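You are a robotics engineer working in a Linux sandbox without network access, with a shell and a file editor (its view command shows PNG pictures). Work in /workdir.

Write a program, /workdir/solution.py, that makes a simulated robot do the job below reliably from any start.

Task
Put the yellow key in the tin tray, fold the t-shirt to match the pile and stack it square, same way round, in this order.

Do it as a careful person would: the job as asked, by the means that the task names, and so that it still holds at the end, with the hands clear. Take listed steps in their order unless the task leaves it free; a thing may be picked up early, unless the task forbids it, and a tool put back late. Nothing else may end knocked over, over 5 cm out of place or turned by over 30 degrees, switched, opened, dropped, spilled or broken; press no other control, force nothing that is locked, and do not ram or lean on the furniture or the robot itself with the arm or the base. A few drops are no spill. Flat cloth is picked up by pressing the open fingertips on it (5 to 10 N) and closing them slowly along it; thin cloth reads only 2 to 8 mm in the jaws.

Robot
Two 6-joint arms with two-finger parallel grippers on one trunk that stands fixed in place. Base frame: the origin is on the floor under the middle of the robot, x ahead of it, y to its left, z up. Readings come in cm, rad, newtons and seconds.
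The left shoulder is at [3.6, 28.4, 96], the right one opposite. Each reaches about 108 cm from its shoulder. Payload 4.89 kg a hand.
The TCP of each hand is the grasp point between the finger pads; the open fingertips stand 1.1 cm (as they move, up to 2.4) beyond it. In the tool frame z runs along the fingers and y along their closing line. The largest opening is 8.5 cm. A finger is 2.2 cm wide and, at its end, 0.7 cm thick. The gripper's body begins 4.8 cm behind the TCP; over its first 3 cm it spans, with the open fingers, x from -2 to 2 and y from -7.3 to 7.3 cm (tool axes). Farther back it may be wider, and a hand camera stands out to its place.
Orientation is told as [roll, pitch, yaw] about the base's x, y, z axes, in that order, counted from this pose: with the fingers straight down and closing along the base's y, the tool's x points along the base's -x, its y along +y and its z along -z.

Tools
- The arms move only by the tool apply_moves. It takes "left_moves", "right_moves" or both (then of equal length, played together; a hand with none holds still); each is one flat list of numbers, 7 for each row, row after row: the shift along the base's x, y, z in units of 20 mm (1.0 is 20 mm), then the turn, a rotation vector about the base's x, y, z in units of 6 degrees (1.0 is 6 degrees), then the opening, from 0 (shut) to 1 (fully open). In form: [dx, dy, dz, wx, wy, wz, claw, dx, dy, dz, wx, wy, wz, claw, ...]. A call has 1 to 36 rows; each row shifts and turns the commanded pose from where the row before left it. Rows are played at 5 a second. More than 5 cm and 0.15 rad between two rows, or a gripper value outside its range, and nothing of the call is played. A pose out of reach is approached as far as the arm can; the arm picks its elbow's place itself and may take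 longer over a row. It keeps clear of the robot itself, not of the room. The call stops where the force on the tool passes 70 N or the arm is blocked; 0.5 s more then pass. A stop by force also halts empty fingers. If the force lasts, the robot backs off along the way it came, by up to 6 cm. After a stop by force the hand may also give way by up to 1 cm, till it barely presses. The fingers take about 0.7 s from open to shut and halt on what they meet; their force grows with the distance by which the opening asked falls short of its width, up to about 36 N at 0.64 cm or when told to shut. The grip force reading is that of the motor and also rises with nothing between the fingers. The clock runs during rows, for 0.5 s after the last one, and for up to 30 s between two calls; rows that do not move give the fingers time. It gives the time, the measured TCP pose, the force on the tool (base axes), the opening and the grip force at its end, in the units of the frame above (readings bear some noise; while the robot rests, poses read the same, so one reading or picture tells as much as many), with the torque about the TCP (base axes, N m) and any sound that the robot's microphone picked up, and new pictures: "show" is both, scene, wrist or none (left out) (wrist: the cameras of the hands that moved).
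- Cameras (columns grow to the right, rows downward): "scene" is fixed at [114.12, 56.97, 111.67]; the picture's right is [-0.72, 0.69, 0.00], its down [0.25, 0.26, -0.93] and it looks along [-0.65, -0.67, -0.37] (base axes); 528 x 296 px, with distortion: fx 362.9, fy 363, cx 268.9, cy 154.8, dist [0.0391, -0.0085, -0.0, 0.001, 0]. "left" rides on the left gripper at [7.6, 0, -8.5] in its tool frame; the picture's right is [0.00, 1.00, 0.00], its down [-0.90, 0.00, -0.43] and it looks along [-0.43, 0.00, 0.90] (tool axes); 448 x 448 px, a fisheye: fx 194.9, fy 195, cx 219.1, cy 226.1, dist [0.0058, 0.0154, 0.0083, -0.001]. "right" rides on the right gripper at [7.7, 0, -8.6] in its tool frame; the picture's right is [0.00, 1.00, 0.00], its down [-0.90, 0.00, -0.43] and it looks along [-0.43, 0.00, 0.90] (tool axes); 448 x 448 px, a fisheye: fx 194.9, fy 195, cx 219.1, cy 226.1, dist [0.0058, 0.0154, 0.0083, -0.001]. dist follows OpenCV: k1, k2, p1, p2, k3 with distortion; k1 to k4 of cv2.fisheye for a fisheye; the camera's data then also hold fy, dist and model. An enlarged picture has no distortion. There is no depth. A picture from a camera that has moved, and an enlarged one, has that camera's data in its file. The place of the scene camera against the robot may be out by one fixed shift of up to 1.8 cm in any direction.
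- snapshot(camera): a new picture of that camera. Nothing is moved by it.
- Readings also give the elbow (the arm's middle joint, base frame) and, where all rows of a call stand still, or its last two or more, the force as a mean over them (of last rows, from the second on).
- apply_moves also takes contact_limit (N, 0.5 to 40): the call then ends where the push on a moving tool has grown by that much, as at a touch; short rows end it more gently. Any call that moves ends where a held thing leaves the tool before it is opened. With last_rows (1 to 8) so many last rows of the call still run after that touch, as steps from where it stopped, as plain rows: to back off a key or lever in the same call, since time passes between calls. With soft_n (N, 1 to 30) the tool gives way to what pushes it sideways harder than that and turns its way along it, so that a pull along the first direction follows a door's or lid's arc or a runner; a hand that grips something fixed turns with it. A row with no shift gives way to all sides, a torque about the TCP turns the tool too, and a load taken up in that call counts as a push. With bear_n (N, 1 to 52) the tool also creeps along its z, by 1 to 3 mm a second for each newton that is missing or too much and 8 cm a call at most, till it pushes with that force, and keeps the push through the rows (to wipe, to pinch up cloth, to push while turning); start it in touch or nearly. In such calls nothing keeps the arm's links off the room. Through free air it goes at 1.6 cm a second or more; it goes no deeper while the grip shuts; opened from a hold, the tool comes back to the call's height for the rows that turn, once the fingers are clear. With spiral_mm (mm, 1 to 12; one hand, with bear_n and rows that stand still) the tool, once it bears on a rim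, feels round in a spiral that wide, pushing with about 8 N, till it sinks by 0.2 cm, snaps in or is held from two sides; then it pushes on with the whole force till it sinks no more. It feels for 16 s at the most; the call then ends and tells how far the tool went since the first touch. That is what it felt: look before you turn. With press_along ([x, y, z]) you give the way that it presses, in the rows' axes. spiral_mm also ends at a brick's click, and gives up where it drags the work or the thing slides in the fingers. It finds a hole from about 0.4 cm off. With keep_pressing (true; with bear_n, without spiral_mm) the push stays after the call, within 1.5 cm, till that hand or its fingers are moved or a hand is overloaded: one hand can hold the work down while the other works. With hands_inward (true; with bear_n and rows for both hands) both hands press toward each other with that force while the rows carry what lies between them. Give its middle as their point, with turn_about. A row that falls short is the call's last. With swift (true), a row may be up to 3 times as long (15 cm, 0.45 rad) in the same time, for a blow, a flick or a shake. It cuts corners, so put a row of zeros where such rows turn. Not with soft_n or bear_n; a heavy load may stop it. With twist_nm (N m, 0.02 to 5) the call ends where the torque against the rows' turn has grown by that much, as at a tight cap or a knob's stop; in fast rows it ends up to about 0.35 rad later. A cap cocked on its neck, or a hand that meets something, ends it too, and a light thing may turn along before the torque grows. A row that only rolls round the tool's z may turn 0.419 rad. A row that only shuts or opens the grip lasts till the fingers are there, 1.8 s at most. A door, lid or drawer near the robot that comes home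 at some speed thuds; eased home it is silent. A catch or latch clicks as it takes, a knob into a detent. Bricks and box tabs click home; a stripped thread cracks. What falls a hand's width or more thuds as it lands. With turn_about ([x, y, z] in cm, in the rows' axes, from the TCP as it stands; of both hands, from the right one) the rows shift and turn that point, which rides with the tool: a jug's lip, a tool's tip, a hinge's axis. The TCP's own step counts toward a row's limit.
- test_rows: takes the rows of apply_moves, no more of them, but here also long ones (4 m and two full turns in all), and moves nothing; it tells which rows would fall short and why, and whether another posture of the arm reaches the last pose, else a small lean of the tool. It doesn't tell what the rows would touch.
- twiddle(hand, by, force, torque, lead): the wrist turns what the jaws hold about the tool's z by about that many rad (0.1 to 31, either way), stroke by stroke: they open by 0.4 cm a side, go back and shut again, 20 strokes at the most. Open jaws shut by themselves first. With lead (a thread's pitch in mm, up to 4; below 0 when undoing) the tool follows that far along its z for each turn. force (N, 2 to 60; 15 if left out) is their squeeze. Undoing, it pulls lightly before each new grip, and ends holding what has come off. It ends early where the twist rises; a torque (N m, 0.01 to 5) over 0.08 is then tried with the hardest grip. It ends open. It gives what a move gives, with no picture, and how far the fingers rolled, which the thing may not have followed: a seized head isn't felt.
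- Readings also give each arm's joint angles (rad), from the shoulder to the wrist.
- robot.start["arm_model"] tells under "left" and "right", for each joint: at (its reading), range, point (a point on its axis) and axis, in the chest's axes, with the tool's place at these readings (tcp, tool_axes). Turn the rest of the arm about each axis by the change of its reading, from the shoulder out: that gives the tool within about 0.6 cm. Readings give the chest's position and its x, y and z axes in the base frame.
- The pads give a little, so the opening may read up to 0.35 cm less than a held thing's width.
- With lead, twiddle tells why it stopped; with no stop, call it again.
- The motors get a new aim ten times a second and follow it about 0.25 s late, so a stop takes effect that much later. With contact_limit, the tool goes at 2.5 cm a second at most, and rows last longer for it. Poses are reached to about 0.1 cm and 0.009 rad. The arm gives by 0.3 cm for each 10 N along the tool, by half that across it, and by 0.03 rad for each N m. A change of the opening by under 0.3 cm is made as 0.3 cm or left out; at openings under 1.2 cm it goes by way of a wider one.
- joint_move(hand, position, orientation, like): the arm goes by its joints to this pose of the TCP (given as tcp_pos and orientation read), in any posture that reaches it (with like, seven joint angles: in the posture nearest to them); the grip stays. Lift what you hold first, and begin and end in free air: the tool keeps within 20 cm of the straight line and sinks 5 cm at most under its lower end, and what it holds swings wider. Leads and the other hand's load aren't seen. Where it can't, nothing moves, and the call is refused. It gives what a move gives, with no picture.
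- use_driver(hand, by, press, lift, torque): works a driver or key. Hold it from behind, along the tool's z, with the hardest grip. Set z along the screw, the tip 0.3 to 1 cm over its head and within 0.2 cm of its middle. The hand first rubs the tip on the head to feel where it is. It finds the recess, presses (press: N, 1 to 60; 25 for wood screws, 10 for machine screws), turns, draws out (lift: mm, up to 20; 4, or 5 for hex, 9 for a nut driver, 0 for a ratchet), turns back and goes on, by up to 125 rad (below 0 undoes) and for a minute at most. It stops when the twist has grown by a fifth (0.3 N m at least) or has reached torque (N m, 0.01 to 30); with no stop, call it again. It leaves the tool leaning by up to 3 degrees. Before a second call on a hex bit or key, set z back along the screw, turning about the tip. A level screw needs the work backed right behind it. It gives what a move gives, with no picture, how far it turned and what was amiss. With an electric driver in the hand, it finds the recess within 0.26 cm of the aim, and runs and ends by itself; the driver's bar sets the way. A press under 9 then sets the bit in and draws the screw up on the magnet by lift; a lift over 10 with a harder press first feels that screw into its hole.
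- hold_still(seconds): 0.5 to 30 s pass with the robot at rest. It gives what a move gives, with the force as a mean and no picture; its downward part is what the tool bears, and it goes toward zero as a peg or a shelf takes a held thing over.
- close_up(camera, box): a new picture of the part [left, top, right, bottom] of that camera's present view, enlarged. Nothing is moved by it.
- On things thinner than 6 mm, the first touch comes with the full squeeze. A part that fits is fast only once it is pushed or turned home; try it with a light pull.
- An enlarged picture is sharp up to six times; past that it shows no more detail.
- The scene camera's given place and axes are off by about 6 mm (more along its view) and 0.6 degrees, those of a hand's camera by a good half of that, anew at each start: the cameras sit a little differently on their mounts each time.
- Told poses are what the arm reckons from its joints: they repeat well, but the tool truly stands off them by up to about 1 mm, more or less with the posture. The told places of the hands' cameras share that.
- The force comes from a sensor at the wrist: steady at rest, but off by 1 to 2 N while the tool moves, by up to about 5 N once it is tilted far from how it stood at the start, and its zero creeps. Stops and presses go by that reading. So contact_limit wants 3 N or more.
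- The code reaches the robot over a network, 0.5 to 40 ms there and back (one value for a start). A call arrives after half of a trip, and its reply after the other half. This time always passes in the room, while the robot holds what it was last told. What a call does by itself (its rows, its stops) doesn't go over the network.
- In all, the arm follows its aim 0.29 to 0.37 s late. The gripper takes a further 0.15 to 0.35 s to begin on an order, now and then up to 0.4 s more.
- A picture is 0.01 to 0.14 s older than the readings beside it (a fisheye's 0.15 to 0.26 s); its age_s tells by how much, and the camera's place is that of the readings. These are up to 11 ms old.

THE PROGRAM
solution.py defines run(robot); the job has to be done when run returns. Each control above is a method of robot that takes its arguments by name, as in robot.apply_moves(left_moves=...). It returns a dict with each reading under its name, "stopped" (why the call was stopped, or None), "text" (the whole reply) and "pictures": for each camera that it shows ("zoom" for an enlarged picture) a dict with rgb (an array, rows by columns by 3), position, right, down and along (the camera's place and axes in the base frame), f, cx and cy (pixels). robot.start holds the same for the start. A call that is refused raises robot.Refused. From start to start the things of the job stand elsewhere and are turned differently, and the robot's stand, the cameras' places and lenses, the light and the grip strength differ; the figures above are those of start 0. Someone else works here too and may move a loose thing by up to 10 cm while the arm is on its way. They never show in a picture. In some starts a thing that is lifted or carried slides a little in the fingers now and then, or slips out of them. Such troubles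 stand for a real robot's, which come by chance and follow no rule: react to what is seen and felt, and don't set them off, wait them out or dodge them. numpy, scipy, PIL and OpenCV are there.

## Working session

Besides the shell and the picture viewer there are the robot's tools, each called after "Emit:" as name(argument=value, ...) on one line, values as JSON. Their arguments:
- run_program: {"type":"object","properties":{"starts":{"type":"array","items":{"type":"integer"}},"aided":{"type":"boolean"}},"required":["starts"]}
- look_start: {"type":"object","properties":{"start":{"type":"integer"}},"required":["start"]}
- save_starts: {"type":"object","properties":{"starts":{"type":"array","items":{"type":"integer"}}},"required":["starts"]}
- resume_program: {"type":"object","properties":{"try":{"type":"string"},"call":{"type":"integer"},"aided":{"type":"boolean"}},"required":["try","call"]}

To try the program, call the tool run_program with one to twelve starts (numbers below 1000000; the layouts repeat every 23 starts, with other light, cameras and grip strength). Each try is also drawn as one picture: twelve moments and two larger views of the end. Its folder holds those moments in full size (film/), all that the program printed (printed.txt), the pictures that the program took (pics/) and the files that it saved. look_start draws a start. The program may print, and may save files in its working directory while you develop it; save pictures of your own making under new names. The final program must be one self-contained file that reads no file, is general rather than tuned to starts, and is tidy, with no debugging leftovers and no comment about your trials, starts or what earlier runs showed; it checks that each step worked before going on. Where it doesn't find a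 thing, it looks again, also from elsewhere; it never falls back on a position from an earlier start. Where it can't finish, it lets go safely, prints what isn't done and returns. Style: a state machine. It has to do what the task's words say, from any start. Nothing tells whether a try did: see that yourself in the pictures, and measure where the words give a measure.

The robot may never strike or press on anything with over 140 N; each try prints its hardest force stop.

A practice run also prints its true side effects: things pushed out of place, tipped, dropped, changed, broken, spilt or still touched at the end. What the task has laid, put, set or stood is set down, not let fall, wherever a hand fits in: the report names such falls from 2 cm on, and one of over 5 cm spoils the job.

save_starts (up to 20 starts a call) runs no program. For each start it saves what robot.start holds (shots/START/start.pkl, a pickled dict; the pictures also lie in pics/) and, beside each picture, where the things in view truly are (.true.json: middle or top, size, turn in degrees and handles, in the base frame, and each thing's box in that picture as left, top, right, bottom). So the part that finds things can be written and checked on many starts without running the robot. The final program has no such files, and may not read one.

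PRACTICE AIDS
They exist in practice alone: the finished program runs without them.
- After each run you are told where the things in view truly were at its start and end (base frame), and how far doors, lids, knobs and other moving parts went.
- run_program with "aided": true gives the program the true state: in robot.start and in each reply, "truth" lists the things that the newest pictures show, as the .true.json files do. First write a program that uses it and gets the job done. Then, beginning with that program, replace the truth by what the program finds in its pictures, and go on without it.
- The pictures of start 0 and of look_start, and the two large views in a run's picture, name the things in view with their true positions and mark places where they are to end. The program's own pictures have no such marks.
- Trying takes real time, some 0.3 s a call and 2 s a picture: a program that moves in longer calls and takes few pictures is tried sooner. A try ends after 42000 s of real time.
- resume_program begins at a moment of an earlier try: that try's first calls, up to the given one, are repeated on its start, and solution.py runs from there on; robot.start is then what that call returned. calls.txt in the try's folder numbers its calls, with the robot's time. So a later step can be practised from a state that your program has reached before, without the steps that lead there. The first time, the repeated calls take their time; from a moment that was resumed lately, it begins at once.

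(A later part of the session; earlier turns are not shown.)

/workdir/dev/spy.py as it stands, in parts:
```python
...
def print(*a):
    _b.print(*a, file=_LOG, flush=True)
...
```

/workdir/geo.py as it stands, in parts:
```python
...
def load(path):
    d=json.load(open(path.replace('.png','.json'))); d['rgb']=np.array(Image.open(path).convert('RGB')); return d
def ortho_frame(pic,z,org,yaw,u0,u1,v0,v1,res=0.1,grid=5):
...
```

```bash
cd /workdir; cmp solution.py runs/040_start127/solution.py && echo same; cp -r src src_v40; cp solution.py /tmp/final_v40.py; python3 dev/final.py 040
```

```text
same
127 pile error [-0.81 -0.42] u -12.0 11.4 v -12.1 10.9 size 23.4 x 23.0 worst edge 1.3 take_key: the key is not in the fingers
128 pile error [-0.98  0.1 ] u -12.6 11.7 v -11.8 12.0 size 24.3 x 23.8 worst edge 1.3 
129 pile error [-0.49  0.3 ] u -13.6 13.4 v -12.0 12.4 size 27.0 x 24.4 worst edge 1.7 
130 pile error [-0.49 -0.73] u -12.5 13.1 v -10.9 11.1 size 25.6 x 22.0 worst edge 0.9 
131 pile error [-0.81  0.19] u -11.9 12.4 v -11.2 12.2 size 24.3 x 23.4 worst edge 1.5 
132 pile error [-0.29 -0.53] u -12.9 11.5 v -10.9 10.3 size 24.4 x 21.2 worst edge 0.7 
133 pile error [-0.39 -0.44] u -12.9 12.9 v -12.2 10.7 size 25.8 x 22.9 worst edge 1.4 
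134 pile error [-0.41  0.09] u -11.8 13.8 v -11.5 11.9 size 25.6 x 23.4 worst edge 1.6 
135 pile error [-0.7  -0.45] u -11.9 12.9 v -11.8 11.5 size 24.8 x 23.3 worst edge 1.0 
136 pile error [-0.69  0.29] u -11.9 12.6 v -11.5 11.2 size 24.5 x 22.7 worst edge 0.7 fold_hem: the fingers have pinched too little cloth
137 pile error [-0.77  0.31] u -12.0 12.5 v -10.9 12.5 size 24.5 x 23.4 worst edge 1.8 
138 pile error [-0.82 -0.54] u -11.6 13.5 v -11.5 11.1 size 25.1 x 22.6 worst edge 1.3 
```

View /workdir/view/a.png

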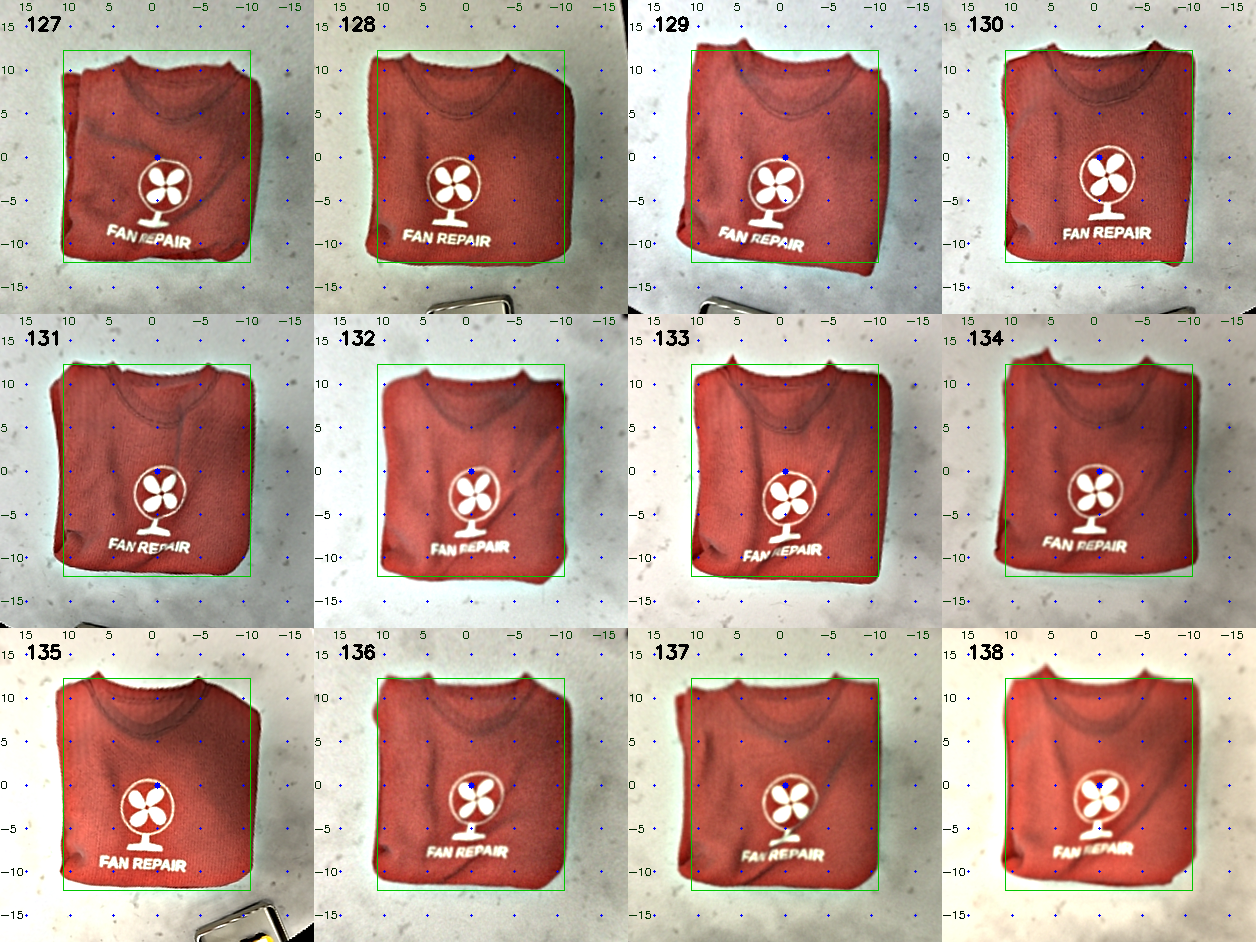

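View /workdir/view/b.png

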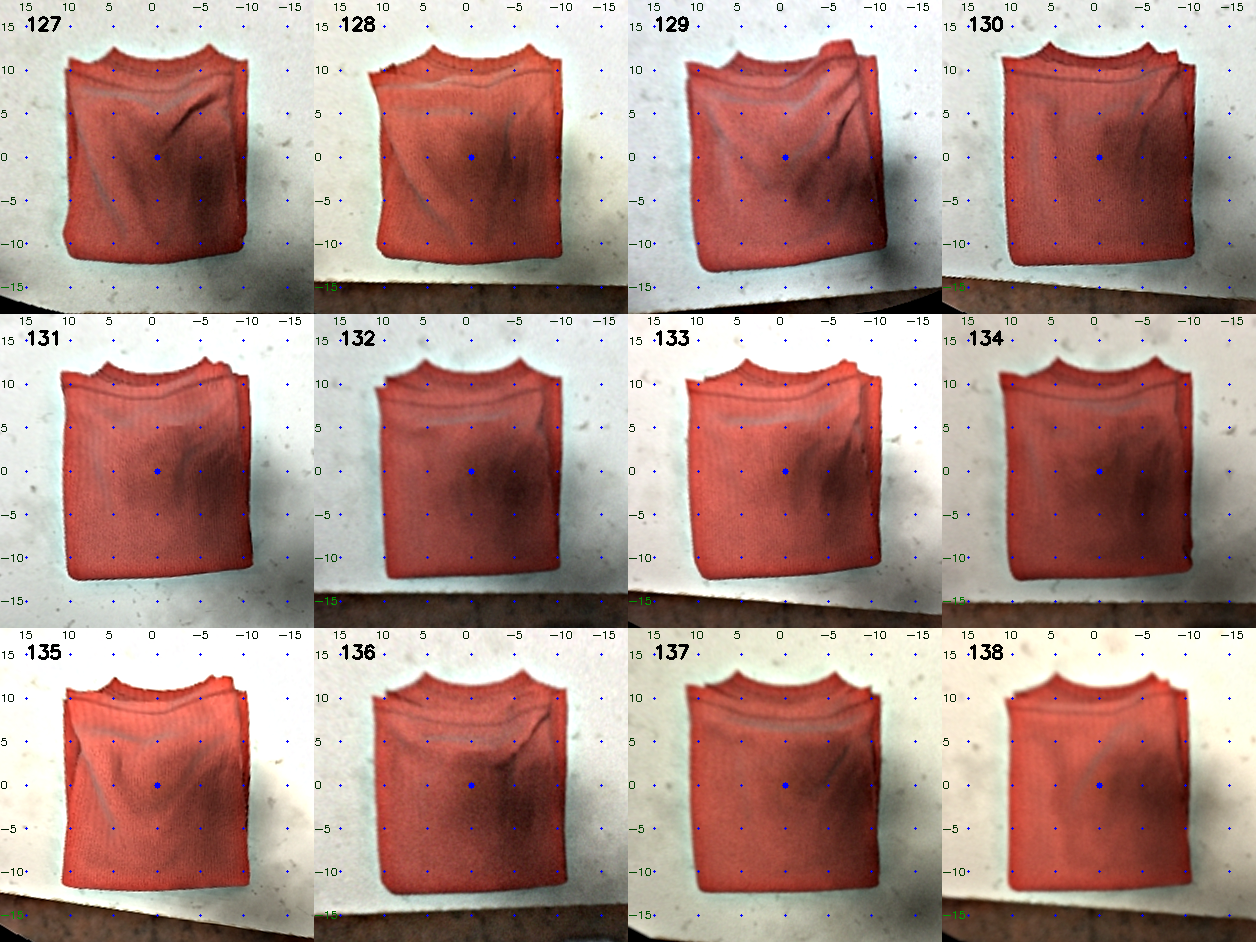

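```bash
cd /workdir && cmp solution.py /tmp/final_v40.py && echo same && wc -l solution.py && ls && ls src dev && cat dev/final.py | head -80
```

```text
same
1083 solution.py
build.sh
dev
geo.py
layouts.py
mont.py
pics
runs
shots
solution.py
src
src_v21
src_v27
src_v29
src_v30
src_v31
src_v32
src_v33
src_v37
src_v38
src_v39
src_v40
start0
v5.py
view
dev:
brief.py
clear.py
corner.py
e1.py
e2.py
e3.py
e4.py
e5.py
e6.py
edges.py
env.py
exp.py
final.py
fitcol.py
gaps.py
grip.py
halves.py
held.py
inset.py
keyflip.py
last.py
lib.py
lib2.py
measure.py
mock.py
mock2.py
packets.py
pe2.py
pileerr.py
pk.py
plan1.py
quad.py
reach.py
res.py
same.py
seq.py
setvar.py
side.py
sides.py
skew.py
sl.py
slant.py
spy.py
stage.py
stray.py
strip.py
sum.sh
t93.py
t_height.py
t_key.py
t_see.py
t_see2.py
t_share.py
table.py
variants.py
x1.py
x2.py
x3.py
x4.py
x5.py
x6.py

src:
a_head.py
b_see.py
c_move.py
d_job.py
"""Packets and final stacks of a run, with the pile's outline as the same camera saw it before."""
import sys, glob, re, os, numpy as np, cv2
sys.path.insert(0,'/workdir')
from geo import *
import solution as S
P={}
for f in glob.glob('runs/0[23]*/log.txt'):
    T=[eval(x) for x in re.findall(r'TRUTH (.*)',open(f).read())]; T=[x for x in T if x['name'].startswith('folded')]
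    if T: p=max(T,key=lambda x:x['centre'][2]); P[int(f.split('start')[1].split('/')[0])%23]=(p['centre'],p['yaw']+90)
def L(f):
    p=load(f)
    for k in ('position','right','down','along'): p[k]=np.array(p[k])
    return p
def enh(x):
    g=x.astype(np.float32); bl=cv2.GaussianBlur(g,(0,0),12); return np.clip(g+0.8*(g-bl),0,255).astype(np.uint8)
run=sys.argv[1]; ims=[]; pks=[]
for d in sorted(glob.glob(f'runs/{run}_start*'),key=lambda d:int(d.split('start')[1])):
    n=int(d.split('start')[1]); c,yaw=P[n%23]; true=S.Frame(np.array([c[0],c[1],77.45]),yaw)
    last=int(os.path.basename(sorted(glob.glob(d+'/pics/*_left.png'))[-1])[:3])
    fs=[f for f in sorted(glob.glob(d+'/pics/*_right.png')) if int(os.path.basename(f)[:3])>last]
    before,packet,after=L(fs[0]),L(fs[1]),L(fs[-1])
    fr=true
    for _ in range(2):
        v=S.View(before,fr,(-22,22),(-22,22)); fr,l,w=S.rectangle(v,v.cloth_at(0,0))
    e=true.local(fr.origin)
    # the camera's own error, less the mean bias of the outline's middle
    seen=true.moved(e[0]+0.35,e[1]+0.35)
    v=S.View(after,seen.moved(w=1.75),(-22,22),(-22,22),0.1); uv=v.uv(v.cloth_at(0,0)); lo,hi=uv.min(0),uv.max(0)
    worst=np.abs(np.abs(np.r_[lo,hi])-[12.2,10.75,12.2,10.75]).max()
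    print(n,'pile error',e[:2].round(2),'u %.1f %.1f v %.1f %.1f size %.1f x %.1f worst edge %.1f'%(lo[0],hi[0],lo[1],hi[1],*(hi-lo),worst),open(d+'/printed.txt').read().strip().replace('\n',' | ')[:300])
    im=np.ascontiguousarray(enh(ortho_frame(after,79.2,seen.origin,yaw,-18,18,-18,18,0.115)))
    Q=lambda u,v:(int((18-v)/0.115),int((18-u)/0.115))
    cv2.rectangle(im,Q(12.2,10.75),Q(-12.2,-10.75),(0,200,0),1)
    cv2.putText(im,str(n),(25,30),0,0.6,(0,0,0),2); ims.append(im)
    fr=S.Frame(np.array([packet['position'][0]+9,packet['position'][1]+8,75.0]))
    for _ in range(3):
        v=S.View(packet,fr,(-24,24),(-24,24)); fr,l,w=S.rectangle(v,v.cloth_at(0,0))
    im=np.ascontiguousarray(enh(ortho_frame(packet,75.0,fr.origin,fr.yaw,-18,18,-18,18,0.115)))
    cv2.putText(im,str(n),(25,30),0,0.6,(0,0,0),2); pks.append(im)
for x,name in ((ims,'a'),(pks,'b')):
    while len(x)%4: x.append(x[0]*0)
    Image.fromarray(np.vstack([np.hstack(x[i:i+4]) for i in range(0,len(x),4)])).save(f'view/{name}.png')
```

Emit:
run_program(starts=[139,140,141,142,143,144,145,146,147,148,149,150], aided=false)

```text
start 139: the program ran to its end; ended at 127 s after 57 calls; force stops 0; side effects: none; picture: runs/041_start139/film.png
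truly, at the start (base frame, cm): yellow key middle [58.7, -4.5, 74.9], turned 12.0 degrees; key tray top [60.0, -22.0, 74.4], turned -90.0 degrees; red t-shirt middle [86.5, 21.0, 74.2], its own corners (two of the hem, then the upper outer ends) [[60.3, 3.1, 74.2], [60.8, 39.6, 74.3], [99.6, 48.3, 74.3], [98.8, -6.6, 74.3]], the middle of its top edge [108.9, 20.7, 74.2], 100% lying open; tin tray middle [60.0, -22.0, 75.1], turned -90.0 degrees; folded red t-shirt middle [84.7, -17.7, 77.1], turned -80.0 degrees; folded red t-shirt middle [85.0, -17.8, 75.0], turned -83.0 degrees
truly, at the end (base frame, cm): yellow key middle [60.0, -22.0, 75.3], turned 0.0 degrees; key tray top [60.0, -22.0, 74.4], turned -90.0 degrees; red t-shirt middle [83.8, -17.6, 79.3], its own corners (two of the hem, then the upper outer ends) [[94.4, -11.3, 78.4], [94.8, -21.6, 78.3], [84.5, -13.8, 78.2], [88.8, -20.9, 79.4]], the middle of its top edge [96.1, -16.8, 78.4], 29% lying open; folded red t-shirt middle [84.7, -17.7, 77.1], turned -80.0 degrees; folded red t-shirt middle [85.0, -17.8, 75.0], turned -83.0 degrees; tin tray middle [60.0, -22.0, 75.1], turned -90.0 degrees

start 140: the program ran to its end; ended at 126 s after 57 calls; force stops 0; side effects: none; picture: runs/041_start140/film.png
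truly, at the start (base frame, cm): yellow key middle [55.8, 2.7, 74.9], turned 175.0 degrees; key tray top [55.0, -17.0, 74.4], turned -90.0 degrees; red t-shirt middle [79.2, 31.9, 74.2], its own corners (two of the hem, then the upper outer ends) [[51.4, 16.6, 74.2], [55.4, 52.8, 74.3], [94.8, 57.8, 74.3], [88.8, 3.2, 74.3]], the middle of its top edge [101.5, 29.5, 74.2], 100% lying open; tin tray middle [55.0, -17.0, 75.1], turned -90.0 degrees; folded red t-shirt middle [81.7, -15.3, 77.1], turned -101.0 degrees; folded red t-shirt middle [81.3, -16.7, 75.0], turned -104.0 degrees
truly, at the end (base frame, cm): yellow key middle [54.8, -17.1, 75.3], turned 179.0 degrees; key tray top [55.0, -17.0, 74.4], turned -90.0 degrees; red t-shirt middle [80.4, -15.0, 79.3], its own corners (two of the hem, then the upper outer ends) [[91.8, -8.2, 79.0], [89.8, -23.8, 78.3], [83.8, -11.5, 78.2], [84.0, -20.4, 79.8]], the middle of its top edge [92.3, -18.6, 78.4], 29% lying open; folded red t-shirt middle [81.7, -15.3, 77.1], turned -101.0 degrees; folded red t-shirt middle [81.3, -16.7, 75.0], turned -104.0 degrees; tin tray middle [55.0, -17.0, 75.1], turned -90.0 degrees

start 141: the program ran to its end; ended at 138 s after 64 calls; force stops 0; side effects: none; picture: runs/041_start141/film.png
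truly, at the start (base frame, cm): yellow key middle [59.6, 4.9, 74.9], turned 97.0 degrees; key tray top [57.4, -8.5, 74.4], turned 11.0 degrees; red t-shirt middle [80.3, 40.1, 74.2], its own corners (two of the hem, then the upper outer ends) [[53.4, 23.2, 74.2], [55.3, 59.7, 74.3], [94.4, 66.9, 74.3], [91.6, 12.1, 74.3]], the middle of its top edge [102.7, 39.0, 74.2], 100% lying open; tin tray middle [57.4, -8.5, 75.1], turned 11.0 degrees; folded red t-shirt middle [83.1, -6.4, 77.1], turned -100.0 degrees; folded red t-shirt middle [82.7, -7.8, 75.0], turned -103.0 degrees
truly, at the end (base frame, cm): yellow key middle [57.4, -8.1, 75.3], turned 103.0 degrees; key tray top [57.4, -8.5, 74.4], turned 11.0 degrees; red t-shirt middle [81.3, -5.6, 79.4], its own corners (two of the hem, then the upper outer ends) [[93.9, -5.4, 78.5], [87.8, -11.8, 78.3], [81.1, -3.3, 78.2], [84.2, -10.3, 79.4]], the middle of its top edge [93.6, -8.8, 78.8], 29% lying open; folded red t-shirt middle [83.1, -6.4, 77.1], turned -100.0 degrees; folded red t-shirt middle [82.7, -7.8, 75.0], turned -103.0 degrees; tin tray middle [57.4, -8.5, 75.1], turned 11.0 degrees
take_key: the key is not in the fingers

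start 142: the program ran to its end; ended at 127 s after 57 calls; force stops 0; side effects: none; picture: runs/041_start142/film.png
truly, at the start (base frame, cm): yellow key middle [49.8, -9.5, 74.9], turned -152.0 degrees; key tray top [55.0, -27.0, 74.4], turned -90.0 degrees; red t-shirt middle [78.4, 20.3, 74.2], its own corners (two of the hem, then the upper outer ends) [[50.5, 5.2, 74.2], [54.7, 41.4, 74.2], [94.2, 46.1, 74.3], [87.8, -8.5, 74.3]], the middle of its top edge [100.6, 17.7, 74.2], 100% lying open; tin tray middle [55.0, -27.0, 75.1], turned -90.0 degrees; folded red t-shirt middle [86.2, -23.1, 77.1], turned -107.0 degrees
truly, at the end (base frame, cm): yellow key middle [54.9, -26.7, 75.3], turned 180.0 degrees; key tray top [55.0, -27.0, 74.4], turned -90.0 degrees; red t-shirt middle [85.4, -22.1, 79.4], its own corners (two of the hem, then the upper outer ends) [[97.2, -15.3, 79.0], [93.3, -33.0, 78.3], [87.5, -20.7, 78.2], [87.7, -27.8, 79.5]], the middle of its top edge [97.0, -26.1, 78.4], 29% lying open; folded red t-shirt middle [86.2, -23.1, 77.1], turned -107.0 degrees; folded red t-shirt middle [85.8, -23.9, 75.0], turned -110.0 degrees; tin tray middle [55.0, -27.0, 75.1], turned -90.0 degrees; switch carton middle [62.0, 82.0, 74.9], turned -96.0 degrees

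start 143: the program ran to its end; ended at 127 s after 57 calls; force stops 0; side effects: none; picture: runs/041_start143/film.png
truly, at the start (base frame, cm): yellow key middle [62.5, 2.3, 74.9], turned 111.0 degrees; key tray top [65.0, -12.0, 74.4], turned -90.0 degrees; red t-shirt middle [88.0, 38.8, 74.2], its own corners (two of the hem, then the upper outer ends) [[59.0, 25.9, 74.2], [66.0, 61.7, 74.3], [105.7, 63.3, 74.3], [95.2, 9.4, 74.3]], the middle of its top edge [110.0, 34.5, 74.2], 100% lying open; tin tray middle [65.0, -12.0, 75.1], turned -90.0 degrees; folded red t-shirt middle [90.2, -9.7, 77.1], turned -103.0 degrees; folded red t-shirt middle [89.8, -10.8, 75.0], turned -106.0 degrees
truly, at the end (base frame, cm): yellow key middle [64.6, -12.3, 75.3], turned -180.0 degrees; key tray top [65.0, -12.0, 74.4], turned -90.0 degrees; red t-shirt middle [88.7, -9.1, 79.3], its own corners (two of the hem, then the upper outer ends) [[100.9, -6.9, 78.7], [96.4, -17.3, 78.3], [90.3, -5.2, 78.2], [91.7, -14.6, 79.5]], the middle of its top edge [100.8, -13.1, 78.3], 29% lying open; folded red t-shirt middle [90.2, -9.7, 77.1], turned -103.0 degrees; folded red t-shirt middle [89.8, -10.8, 75.0], turned -106.0 degrees; tin tray middle [65.0, -12.0, 75.1], turned -90.0 degrees

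start 144: the program ran to its end; ended at 125 s after 57 calls; force stops 0; side effects: none; picture: runs/041_start144/film.png
truly, at the start (base frame, cm): yellow key middle [62.8, -4.1, 74.9], turned -139.0 degrees; key tray top [60.0, -17.0, 74.4], turned -90.0 degrees; red t-shirt middle [81.3, 33.8, 74.2], its own corners (two of the hem, then the upper outer ends) [[53.5, 18.4, 74.2], [57.4, 54.7, 74.3], [96.8, 59.7, 74.3], [91.0, 5.2, 74.3]], the middle of its top edge [103.6, 31.4, 74.2], 100% lying open; tin tray middle [60.0, -17.0, 75.1], turned -90.0 degrees
truly, at the end (base frame, cm): yellow key middle [59.6, -17.0, 75.3], turned 180.0 degrees; key tray top [60.0, -17.0, 74.4], turned -90.0 degrees; red t-shirt middle [86.2, -18.3, 79.3], its own corners (two of the hem, then the upper outer ends) [[96.8, -10.6, 78.8], [97.1, -25.0, 78.3], [89.7, -14.1, 78.4], [89.2, -23.8, 79.4]], the middle of its top edge [98.7, -19.6, 78.3], 29% lying open; folded red t-shirt middle [87.3, -18.0, 77.1], turned -92.0 degrees; folded red t-shirt middle [87.0, -19.1, 75.0], turned -95.0 degrees; tin tray middle [60.0, -17.0, 75.1], turned -90.0 degrees

start 145: the program ran to its end; ended at 127 s after 57 calls; force stops 0; side effects: none; picture: runs/041_start145/film.png
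truly, at the start (base frame, cm): yellow key middle [60.9, -5.4, 74.9], turned -78.0 degrees; key tray top [60.0, -22.0, 74.4], turned -90.0 degrees; red t-shirt middle [84.8, 27.8, 74.2], its own corners (two of the hem, then the upper outer ends) [[58.2, 10.6, 74.2], [59.5, 47.0, 74.3], [98.5, 54.8, 74.3], [96.5, 0.0, 74.3]], the middle of its top edge [107.2, 27.0, 74.2], 100% lying open; tin tray middle [60.0, -22.0, 75.1], turned -90.0 degrees; folded red t-shirt middle [81.8, -16.7, 77.1], turned -84.0 degrees; folded red t-shirt middle [82.1, -17.1, 75.0], turned -86.0 degrees
truly, at the end (base frame, cm): yellow key middle [59.8, -21.7, 75.3], turned 0.0 degrees; key tray top [60.0, -22.0, 74.4], turned -90.0 degrees; red t-shirt middle [81.0, -16.6, 79.4], its own corners (two of the hem, then the upper outer ends) [[91.5, -8.0, 78.7], [91.1, -20.7, 78.3], [83.4, -13.4, 78.2], [85.2, -20.9, 80.2]], the middle of its top edge [93.3, -15.2, 78.5], 28% lying open; folded red t-shirt middle [81.8, -16.7, 77.1], turned -84.0 degrees; folded red t-shirt middle [82.1, -17.1, 75.0], turned -86.0 degrees; tin tray middle [60.0, -22.0, 75.1], turned -90.0 degrees

start 146: the program ran to its end; ended at 141 s after 64 calls; force stops 0; side effects: none; picture: runs/041_start146/film.png
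truly, at the start (base frame, cm): yellow key middle [69.5, 9.0, 74.9], turned 40.0 degrees; key tray top [65.0, -12.0, 74.4], turned -90.0 degrees; red t-shirt middle [90.3, 34.3, 74.2], its own corners (two of the hem, then the upper outer ends) [[63.1, 18.0, 74.2], [65.7, 54.4, 74.3], [105.0, 60.8, 74.3], [100.9, 6.0, 74.3]], the middle of its top edge [112.6, 32.7, 74.2], 100% lying open; tin tray middle [65.0, -12.0, 75.1], turned -90.0 degrees
truly, at the end (base frame, cm): yellow key middle [64.9, -11.6, 75.3], turned 180.0 degrees; key tray top [65.0, -12.0, 74.4], turned -90.0 degrees; red t-shirt middle [88.8, -8.9, 79.4], its own corners (two of the hem, then the upper outer ends) [[102.0, -5.4, 78.7], [97.6, -19.3, 78.3], [91.2, -5.2, 78.3], [91.6, -13.9, 79.5]], the middle of its top edge [100.3, -12.9, 78.8], 28% lying open; folded red t-shirt middle [89.7, -9.4, 77.1], turned -106.0 degrees; folded red t-shirt middle [89.3, -10.3, 75.0], turned -108.0 degrees; tin tray middle [65.0, -12.0, 75.1], turned -90.0 degrees
take_key: the key is not in the fingers

start 147: the program ran to its end; ended at 126 s after 57 calls; force stops 0; side effects: none; picture: runs/041_start147/film.png
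truly, at the start (base frame, cm): yellow key middle [61.2, 6.1, 74.9], turned -34.0 degrees; key tray top [60.0, -17.0, 74.4], turned -90.0 degrees; red t-shirt middle [80.6, 33.4, 74.2], its own corners (two of the hem, then the upper outer ends) [[54.9, 14.8, 74.2], [54.4, 51.3, 74.3], [92.9, 61.0, 74.3], [93.7, 6.1, 74.3]], the middle of its top edge [103.0, 33.7, 74.2], 100% lying open; tin tray middle [60.0, -17.0, 75.1], turned -90.0 degrees; folded red t-shirt middle [86.9, -14.0, 77.1], turned -108.0 degrees; folded red t-shirt middle [86.5, -14.7, 75.0], turned -111.0 degrees
truly, at the end (base frame, cm): yellow key middle [60.1, -16.9, 75.3], turned 2.0 degrees; key tray top [60.0, -17.0, 74.4], turned -90.0 degrees; red t-shirt middle [86.2, -13.5, 79.3], its own corners (two of the hem, then the upper outer ends) [[99.1, -10.3, 78.8], [94.1, -20.8, 78.3], [89.6, -9.9, 78.2], [88.6, -18.8, 79.4]], the middle of its top edge [97.9, -18.0, 78.3], 28% lying open; folded red t-shirt middle [86.9, -14.0, 77.1], turned -108.0 degrees; folded red t-shirt middle [86.5, -14.7, 75.0], turned -111.0 degrees; tin tray middle [60.0, -17.0, 75.1], turned -90.0 degrees

start 148: the program ran to its end; ended at 129 s after 57 calls; force stops 0; side effects: none; picture: runs/041_start148/film.png
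truly, at the start (base frame, cm): yellow key middle [68.4, -6.5, 74.9], turned -78.0 degrees; key tray top [65.0, -22.0, 74.4], turned -90.0 degrees; red t-shirt middle [82.9, 25.1, 74.2], its own corners (two of the hem, then the upper outer ends) [[57.3, 6.4, 74.2], [56.6, 42.9, 74.3], [95.1, 52.8, 74.3], [96.1, -2.1, 74.3]], the middle of its top edge [105.3, 25.5, 74.2], 100% lying open; tin tray middle [65.0, -22.0, 75.1], turned -90.0 degrees; folded red t-shirt middle [85.2, -21.7, 77.1], turned -90.0 degrees; folded red t-shirt middle [85.0, -22.6, 75.0], turned -92.0 degrees
truly, at the end (base frame, cm): yellow key middle [65.1, -22.0, 75.3], turned 0.0 degrees; key tray top [65.0, -22.0, 74.4], turned -90.0 degrees; red t-shirt middle [84.4, -21.7, 79.3], its own corners (two of the hem, then the upper outer ends) [[95.7, -13.9, 78.7], [96.1, -28.5, 78.3], [87.8, -17.7, 78.3], [87.1, -26.6, 79.3]], the middle of its top edge [96.4, -22.4, 78.5], 28% lying open; folded red t-shirt middle [85.2, -21.7, 77.1], turned -90.0 degrees; folded red t-shirt middle [85.0, -22.6, 75.0], turned -92.0 degrees; tin tray middle [65.0, -22.0, 75.1], turned -90.0 degrees

start 149: the program ran to its end; ended at 132 s after 57 calls; force stops 0; side effects: none; picture: runs/041_start149/film.png
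truly, at the start (base frame, cm): yellow key middle [60.2, -10.1, 74.9], turned 3.0 degrees; key tray top [60.0, -22.0, 74.4], turned -90.0 degrees; red t-shirt middle [83.2, 28.0, 74.2], its own corners (two of the hem, then the upper outer ends) [[56.6, 10.7, 74.2], [57.9, 47.1, 74.3], [96.9, 54.9, 74.3], [94.9, 0.1, 74.3]], the middle of its top edge [105.6, 27.1, 74.2], 100% lying open; tin tray middle [60.0, -22.0, 75.1], turned -90.0 degrees; folded red t-shirt middle [85.4, -17.7, 77.1], turned -110.0 degrees; folded red t-shirt middle [85.0, -18.3, 75.0], turned -112.0 degrees
truly, at the end (base frame, cm): yellow key middle [59.9, -21.8, 75.3], turned -1.0 degrees; key tray top [60.0, -22.0, 74.4], turned -90.0 degrees; red t-shirt middle [84.5, -17.1, 79.4], its own corners (two of the hem, then the upper outer ends) [[97.6, -13.1, 78.7], [92.2, -26.6, 78.3], [86.8, -14.0, 78.2], [87.2, -22.9, 80.2]], the middle of its top edge [95.8, -22.1, 78.7], 28% lying open; folded red t-shirt middle [85.4, -17.7, 77.1], turned -110.0 degrees; folded red t-shirt middle [85.0, -18.3, 75.0], turned -112.0 degrees; tin tray middle [60.0, -22.0, 75.1], turned -90.0 degrees

start 150: the program ran to its end; ended at 131 s after 57 calls; force stops 0; side effects: none; picture: runs/041_start150/film.png
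truly, at the start (base frame, cm): yellow key middle [57.2, 2.5, 74.9], turned -94.0 degrees; key tray top [60.0, -17.0, 74.4], turned -90.0 degrees; red t-shirt middle [80.7, 34.6, 74.2], its own corners (two of the hem, then the upper outer ends) [[54.8, 16.3, 74.2], [54.7, 52.7, 74.3], [93.3, 62.1, 74.3], [93.5, 7.2, 74.3]], the middle of its top edge [103.1, 34.7, 74.2], 100% lying open; tin tray middle [60.0, -17.0, 75.1], turned -90.0 degrees; folded red t-shirt middle [87.0, -17.1, 77.1], turned -80.0 degrees; folded red t-shirt middle [87.3, -17.2, 75.0], turned -83.0 degrees
truly, at the end (base frame, cm): yellow key middle [60.0, -17.2, 75.3], turned 179.0 degrees; key tray top [60.0, -17.0, 74.4], turned -90.0 degrees; red t-shirt middle [86.0, -17.0, 79.3], its own corners (two of the hem, then the upper outer ends) [[95.4, -8.8, 78.7], [96.7, -20.0, 78.3], [87.4, -12.7, 78.2], [90.8, -20.9, 79.7]], the middle of its top edge [98.8, -15.6, 78.2], 28% lying open; folded red t-shirt middle [87.0, -17.1, 77.1], turned -80.0 degrees; folded red t-shirt middle [87.3, -17.2, 75.0], turned -83.0 degrees; tin tray middle [60.0, -17.0, 75.1], turned -90.0 degrees
```

```bash
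cd /workdir && cmp solution.py /tmp/final_v40.py && echo same && python3 dev/final.py 041
```

```text
same
139 pile error [-0.42 -0.26] u -12.0 12.5 v -11.5 11.5 size 24.5 x 23.0 worst edge 0.8 
140 pile error [-0.19 -0.29] u -13.1 12.0 v -11.6 10.9 size 25.1 x 22.5 worst edge 0.9 
141 pile error [-0.21  0.06] u -13.0 12.9 v -11.1 12.7 size 25.9 x 23.8 worst edge 2.0 take_key: the key is not in the fingers
142 pile error [-0.78  0.13] u -12.7 12.8 v -11.7 11.8 size 25.5 x 23.5 worst edge 1.1 
143 pile error [-0.62 -0.04] u -13.5 11.9 v -11.1 11.5 size 25.4 x 22.6 worst edge 1.3 
144 pile error [-0.59 -0.6 ] u -12.0 12.1 v -11.4 10.4 size 24.1 x 21.8 worst edge 0.6 
145 pile error [-0.18 -0.23] u -12.2 13.2 v -11.5 10.8 size 25.4 x 22.3 worst edge 1.0 
146 pile error [-0.69 -0.63] u -12.2 13.4 v -11.1 10.9 size 25.6 x 22.0 worst edge 1.2 take_key: the key is not in the fingers
147 pile error [ 0.03 -0.2 ] u -12.6 12.9 v -10.9 10.8 size 25.5 x 21.7 worst edge 0.7 
148 pile error [-0.9  -0.64] u -11.8 12.7 v -11.7 10.9 size 24.5 x 22.6 worst edge 0.9 
149 pile error [-0.83 -0.49] u -12.6 13.4 v -11.4 11.0 size 26.0 x 22.4 worst edge 1.2 
150 pile error [-0.71 -0.19] u -12.5 13.1 v -11.5 11.5 size 25.6 x 23.0 worst edge 0.9 
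```

View /workdir/view/a.png

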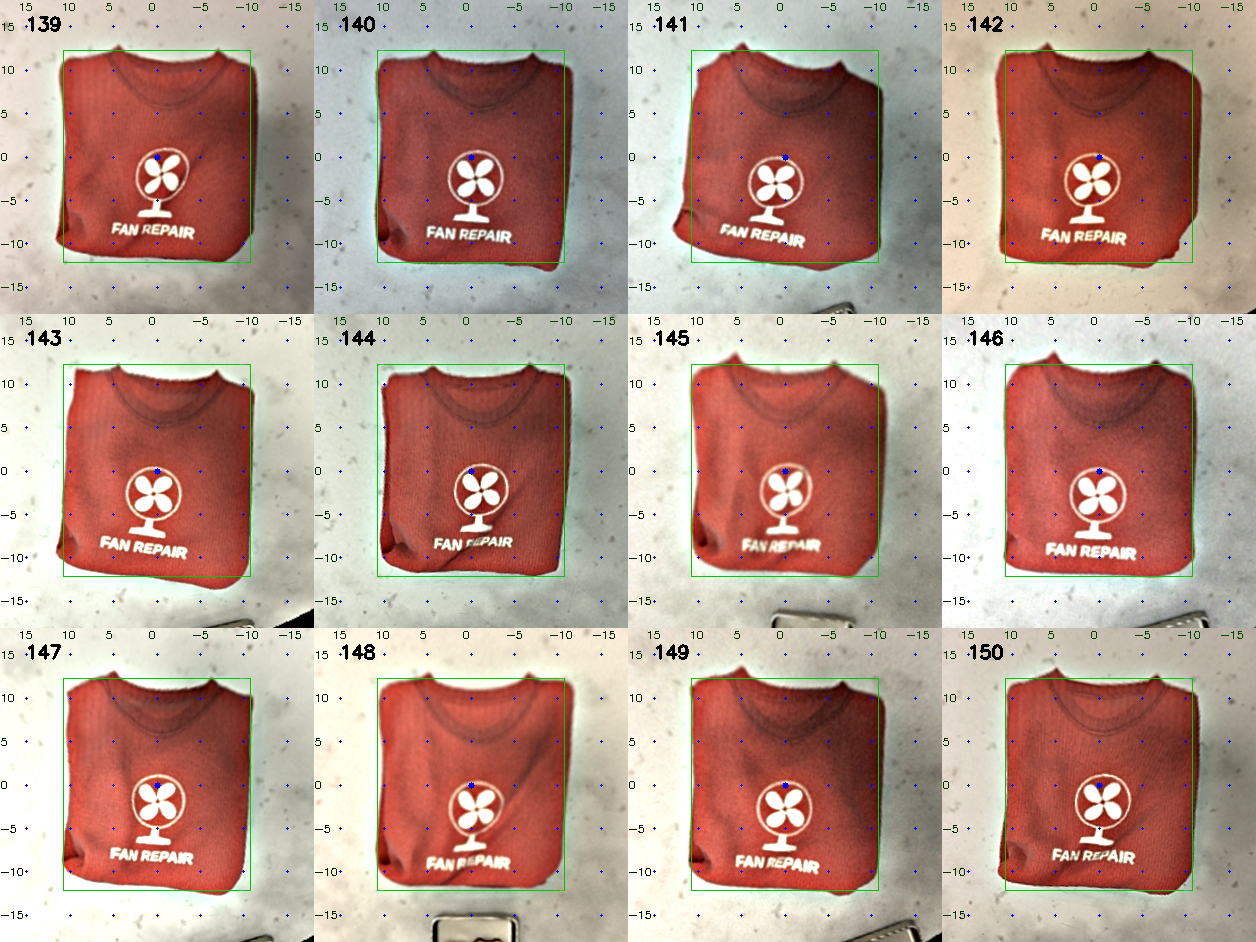

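```bash
cd /workdir && for n in 141 146; do echo == $n; ls runs/041_start$n runs/041_start$n/pics | head -60; head -24 runs/041_start$n/calls.txt | cut -c1-220; done; echo; grep -n "the key is not in the fingers" -B42 -A12 solution.py
```

```text
== 141
runs/041_start141:
calls.txt
film
film.png
pics
printed.txt
solution.py

runs/041_start141/pics:
000_left.json
000_left.png
000_right.json
000_right.png
000_scene.json
000_scene.png
002_left.json
002_left.png
002_right.json
002_right.png
003_right.json
003_right.png
011_right.json
011_right.png
012_right.json
012_right.png
019_right.json
019_right.png
024_right.json
024_right.png
027_left.json
027_left.png
036_left.json
036_left.png
046_left.json
046_left.png
054_left.json
054_left.png
054_right.json
054_right.png
062_right.json
062_right.png
064_right.json
064_right.png
084_right.json
084_right.png
1 0.2 s test_rows
2 2.5 s apply_moves
3 8.2 s apply_moves
4 9.5 s apply_moves
5 11.8 s apply_moves
6 13.5 s apply_moves
7 14.4 s apply_moves
8 15.7 s apply_moves
9 17.6 s apply_moves
10 21.0 s apply_moves
11 22.5 s apply_moves
12 24.8 s apply_moves
13 27.1 s apply_moves
14 28.0 s apply_moves
15 29.7 s apply_moves
16 31.2 s apply_moves
17 32.9 s apply_moves
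18 34.5 s apply_moves
19 36.5 s apply_moves
20 39.4 s apply_moves
21 41.1 s apply_moves
22 43.9 s apply_moves
23 45.6 s apply_moves
24 48.3 s apply_moves
== 146
runs/041_start146:
calls.txt
film
film.png
pics
printed.txt
solution.py

runs/041_start146/pics:
000_left.json
000_left.png
000_right.json
000_right.png
000_scene.json
000_scene.png
002_left.json
002_left.png
002_right.json
002_right.png
003_right.json
003_right.png
011_right.json
011_right.png
012_right.json
012_right.png
019_right.json
019_right.png
024_right.json
024_right.png
027_left.json
027_left.png
037_left.json
037_left.png
046_left.json
046_left.png
054_left.json
054_left.png
054_right.json
054_right.png
062_right.json
062_right.png
064_right.json
064_right.png
084_right.json
084_right.png
1 0.2 s test_rows
2 2.6 s apply_moves
3 8.4 s apply_moves
4 9.8 s apply_moves
5 11.9 s apply_moves
6 13.6 s apply_moves
7 14.7 s apply_moves
8 15.9 s apply_moves
9 18.6 s apply_moves
10 22.8 s apply_moves
11 24.1 s apply_moves
12 26.2 s apply_moves
13 27.7 s apply_moves
14 28.5 s apply_moves
15 31.0 s apply_moves
16 32.5 s apply_moves
17 34.1 s apply_moves
18 35.7 s apply_moves
19 39.2 s apply_moves
20 42.2 s apply_moves
21 44.3 s apply_moves
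22 47.0 s apply_moves
23 48.5 s apply_moves
24 51.2 s apply_moves

675-            uv = np.abs(self.tray.local(points.reshape(-1, 3))[:, :2]) - TRAY
676-            return np.linalg.norm(np.maximum(uv, 0), axis=1) + np.minimum(uv.max(1), 0)
677-
678-        pads = past_rim(key.at(KEY_HEAD + np.array([[-1.1], [0], [1.1]]), np.array([-1, 1]) * (KEY_OPENING / 2 + 0.8)))
679-        return pads.min() if past_rim(self.key.at(KEY_HEAD, 0))[0] > 0 else -pads.max() - 0.6
680-
681-    def free_key(self):
682-        """Press the shut fingers on the key's head and draw it away from the tray's wall."""
683-        arms, key = self.arms, self.key
684-        u, v = max(((2.2 * np.cos(a), 2.2 * np.sin(a)) for a in np.radians(range(0, 360, 30))),
685-                   key=lambda way: self.finger_room(key.moved(*way)))
686-        arms.move(*[{'right': Goal(key.at(KEY_HEAD, 0, w), None, 0)} for w in (4, 3, 2)], step=2)
687-        arms.touch('right')
688-        arms.move(arms.shift(['right'], -0.1 * UP), arms.shift(['right'], key.along(u, v, -0.1)), step=0.6)
689-        arms.move(arms.shift(['right'], 5 * UP))
690-        return self.check_key
691-
692-    def take_key(self):
693-        """Find the key again from just above it, and lift it by its head."""
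694-        arms = self.arms
695-        for _ in range(4):
696-            yaw = (self.key.yaw + 90) % 180 - 90
697-            above = self.key.at(KEY_HEAD, 0, 6)
698-            picture = arms.move({'right': Goal(above, rot(yaw), KEY_OPENING)}, show='wrist')['pictures']['right']
699-            key = find_key(self.around(picture, above, 1.2, 17), self.key.yaw + np.arange(-60, 61, 12))
700-            if key is None:
701-                raise Trouble('the key is not where it was')
702-            self.key = key
703-            if np.linalg.norm(key.at(KEY_HEAD, 0, 6) - above) < 2:
704-                break
705-        head = self.key.at(KEY_HEAD, 0)
706-        if self.finger_room(self.key) < 0:
707-            return self.free_key
708-        yaw += (self.key.yaw - yaw + 90) % 180 - 90
709-        arms.move({'right': Goal(head + 3 * UP, rot(yaw))}, {'right': Goal(head + 1.8 * UP)}, step=3)
710-        ground = arms.touch('right', 6) + 0.25
711-        if ground > self.table + 1.5:
712-            arms.move(arms.shift(['right'], 3 * UP))
713-            return self.free_key
714-        arms.move(arms.shift(['right'], 0.6 * UP), arms.shift(['right'], 0.6 * UP, 1.3))
715-        arms.move(arms.shift(['right'], 4.3 * UP))
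716-        if not 1.5 < arms.gap('right') < 2.6:
717:            raise Trouble('the key is not in the fingers')
718-        self.touched = self.table = arms.floor = min(ground, self.touched)
719-        self.key_turn = self.key.yaw - yaw
720-        return self.put_key
721-
722-    def carry_key(self, *goals, **options):
723-        reply = self.arms.move(*[{'right': goal} for goal in goals], **options)
724-        if self.arms.gap('right') < 1.5:
725-            raise Trouble('the key has slipped out of the fingers')
726-        return reply
727-
728-    def put_key(self):
729-        """Find the tray again from near by, and lower the key until it touches the bottom."""
```

```bash
cd /workdir && python3 - <<'E'
import glob, os, sys, numpy as np, cv2
sys.path.insert(0,'/workdir')
from geo import *
def L(f):
    p=load(f)
    for k in ('position','right','down','along'): p[k]=np.array(p[k])
    return p
import solution as S
rows=[]
for d in ('runs/040_start127','runs/041_start141','runs/041_start146'):
    fs=sorted(glob.glob(d+'/pics/*_right.png'))
    print(d,[os.path.basename(f)[:3] for f in fs])
    ps=[f for f in fs if int(os.path.basename(f)[:3])>=3][:3]
    p0=L(ps[0]); c=np.array([p0['position'][0],p0['position'][1],74.9])
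    ims=[]
    for f in ps:
        im=np.ascontiguousarray(ortho_frame(L(f),74.9,c,0,-12,20,-16,16,0.09))
        cv2.putText(im,d[-3:]+' call '+os.path.basename(f)[:3],(25,30),0,0.6,(0,0,255),2); ims.append(im)
    rows.append(np.hstack(ims))
Image.fromarray(np.vstack(rows)).save('view/keys.png')
E
grep -n -i "start [0-9]\|trial\|debug\|TODO\|open(\|truth" solution.py
```

```text
runs/040_start127 ['000', '002', '003', '011', '012', '019', '024', '054', '062', '064', '092']
runs/041_start141 ['000', '002', '003', '011', '012', '019', '024', '054', '062', '064', '084']
runs/041_start146 ['000', '002', '003', '011', '012', '019', '024', '054', '062', '064', '084']
```

View /workdir/view/keys.png

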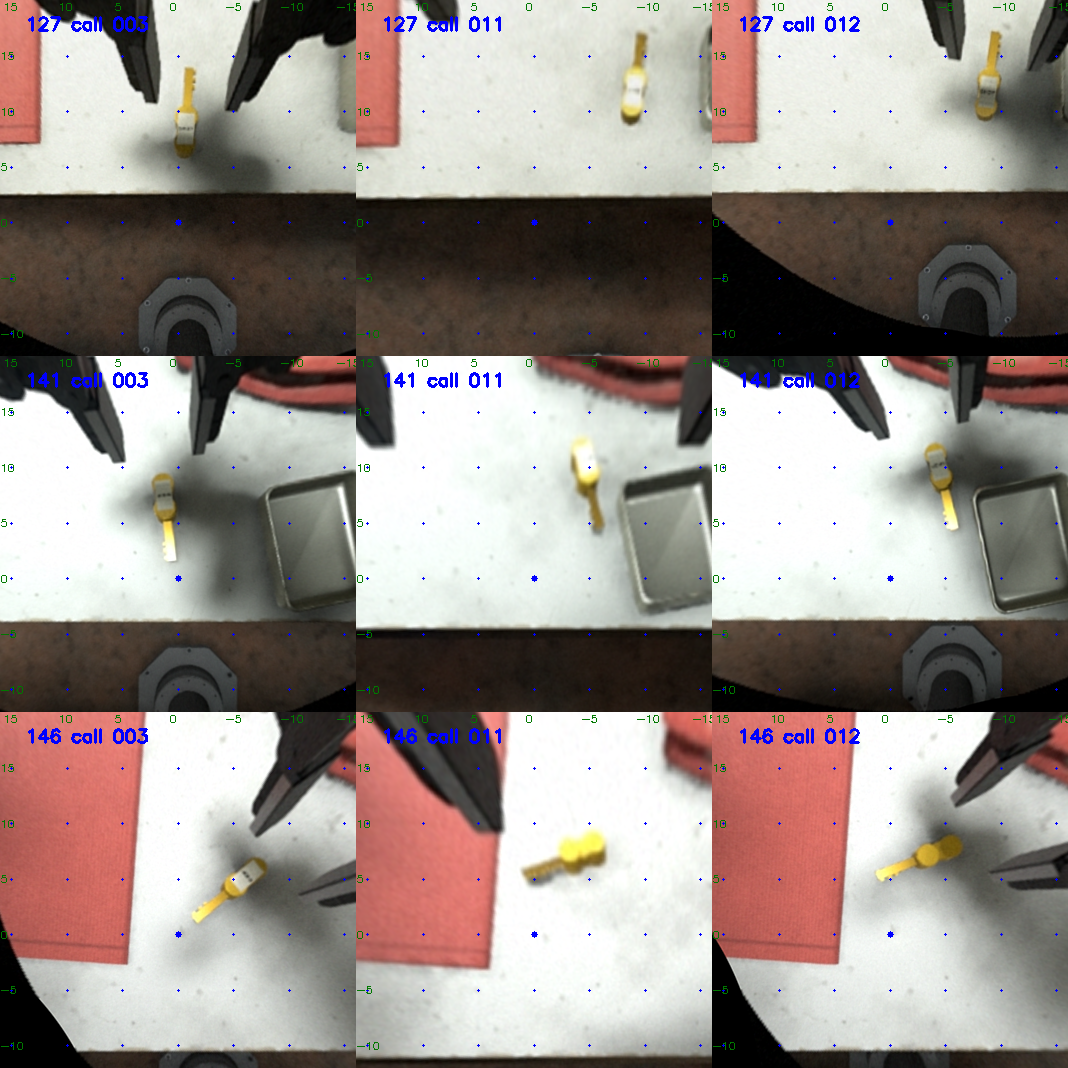

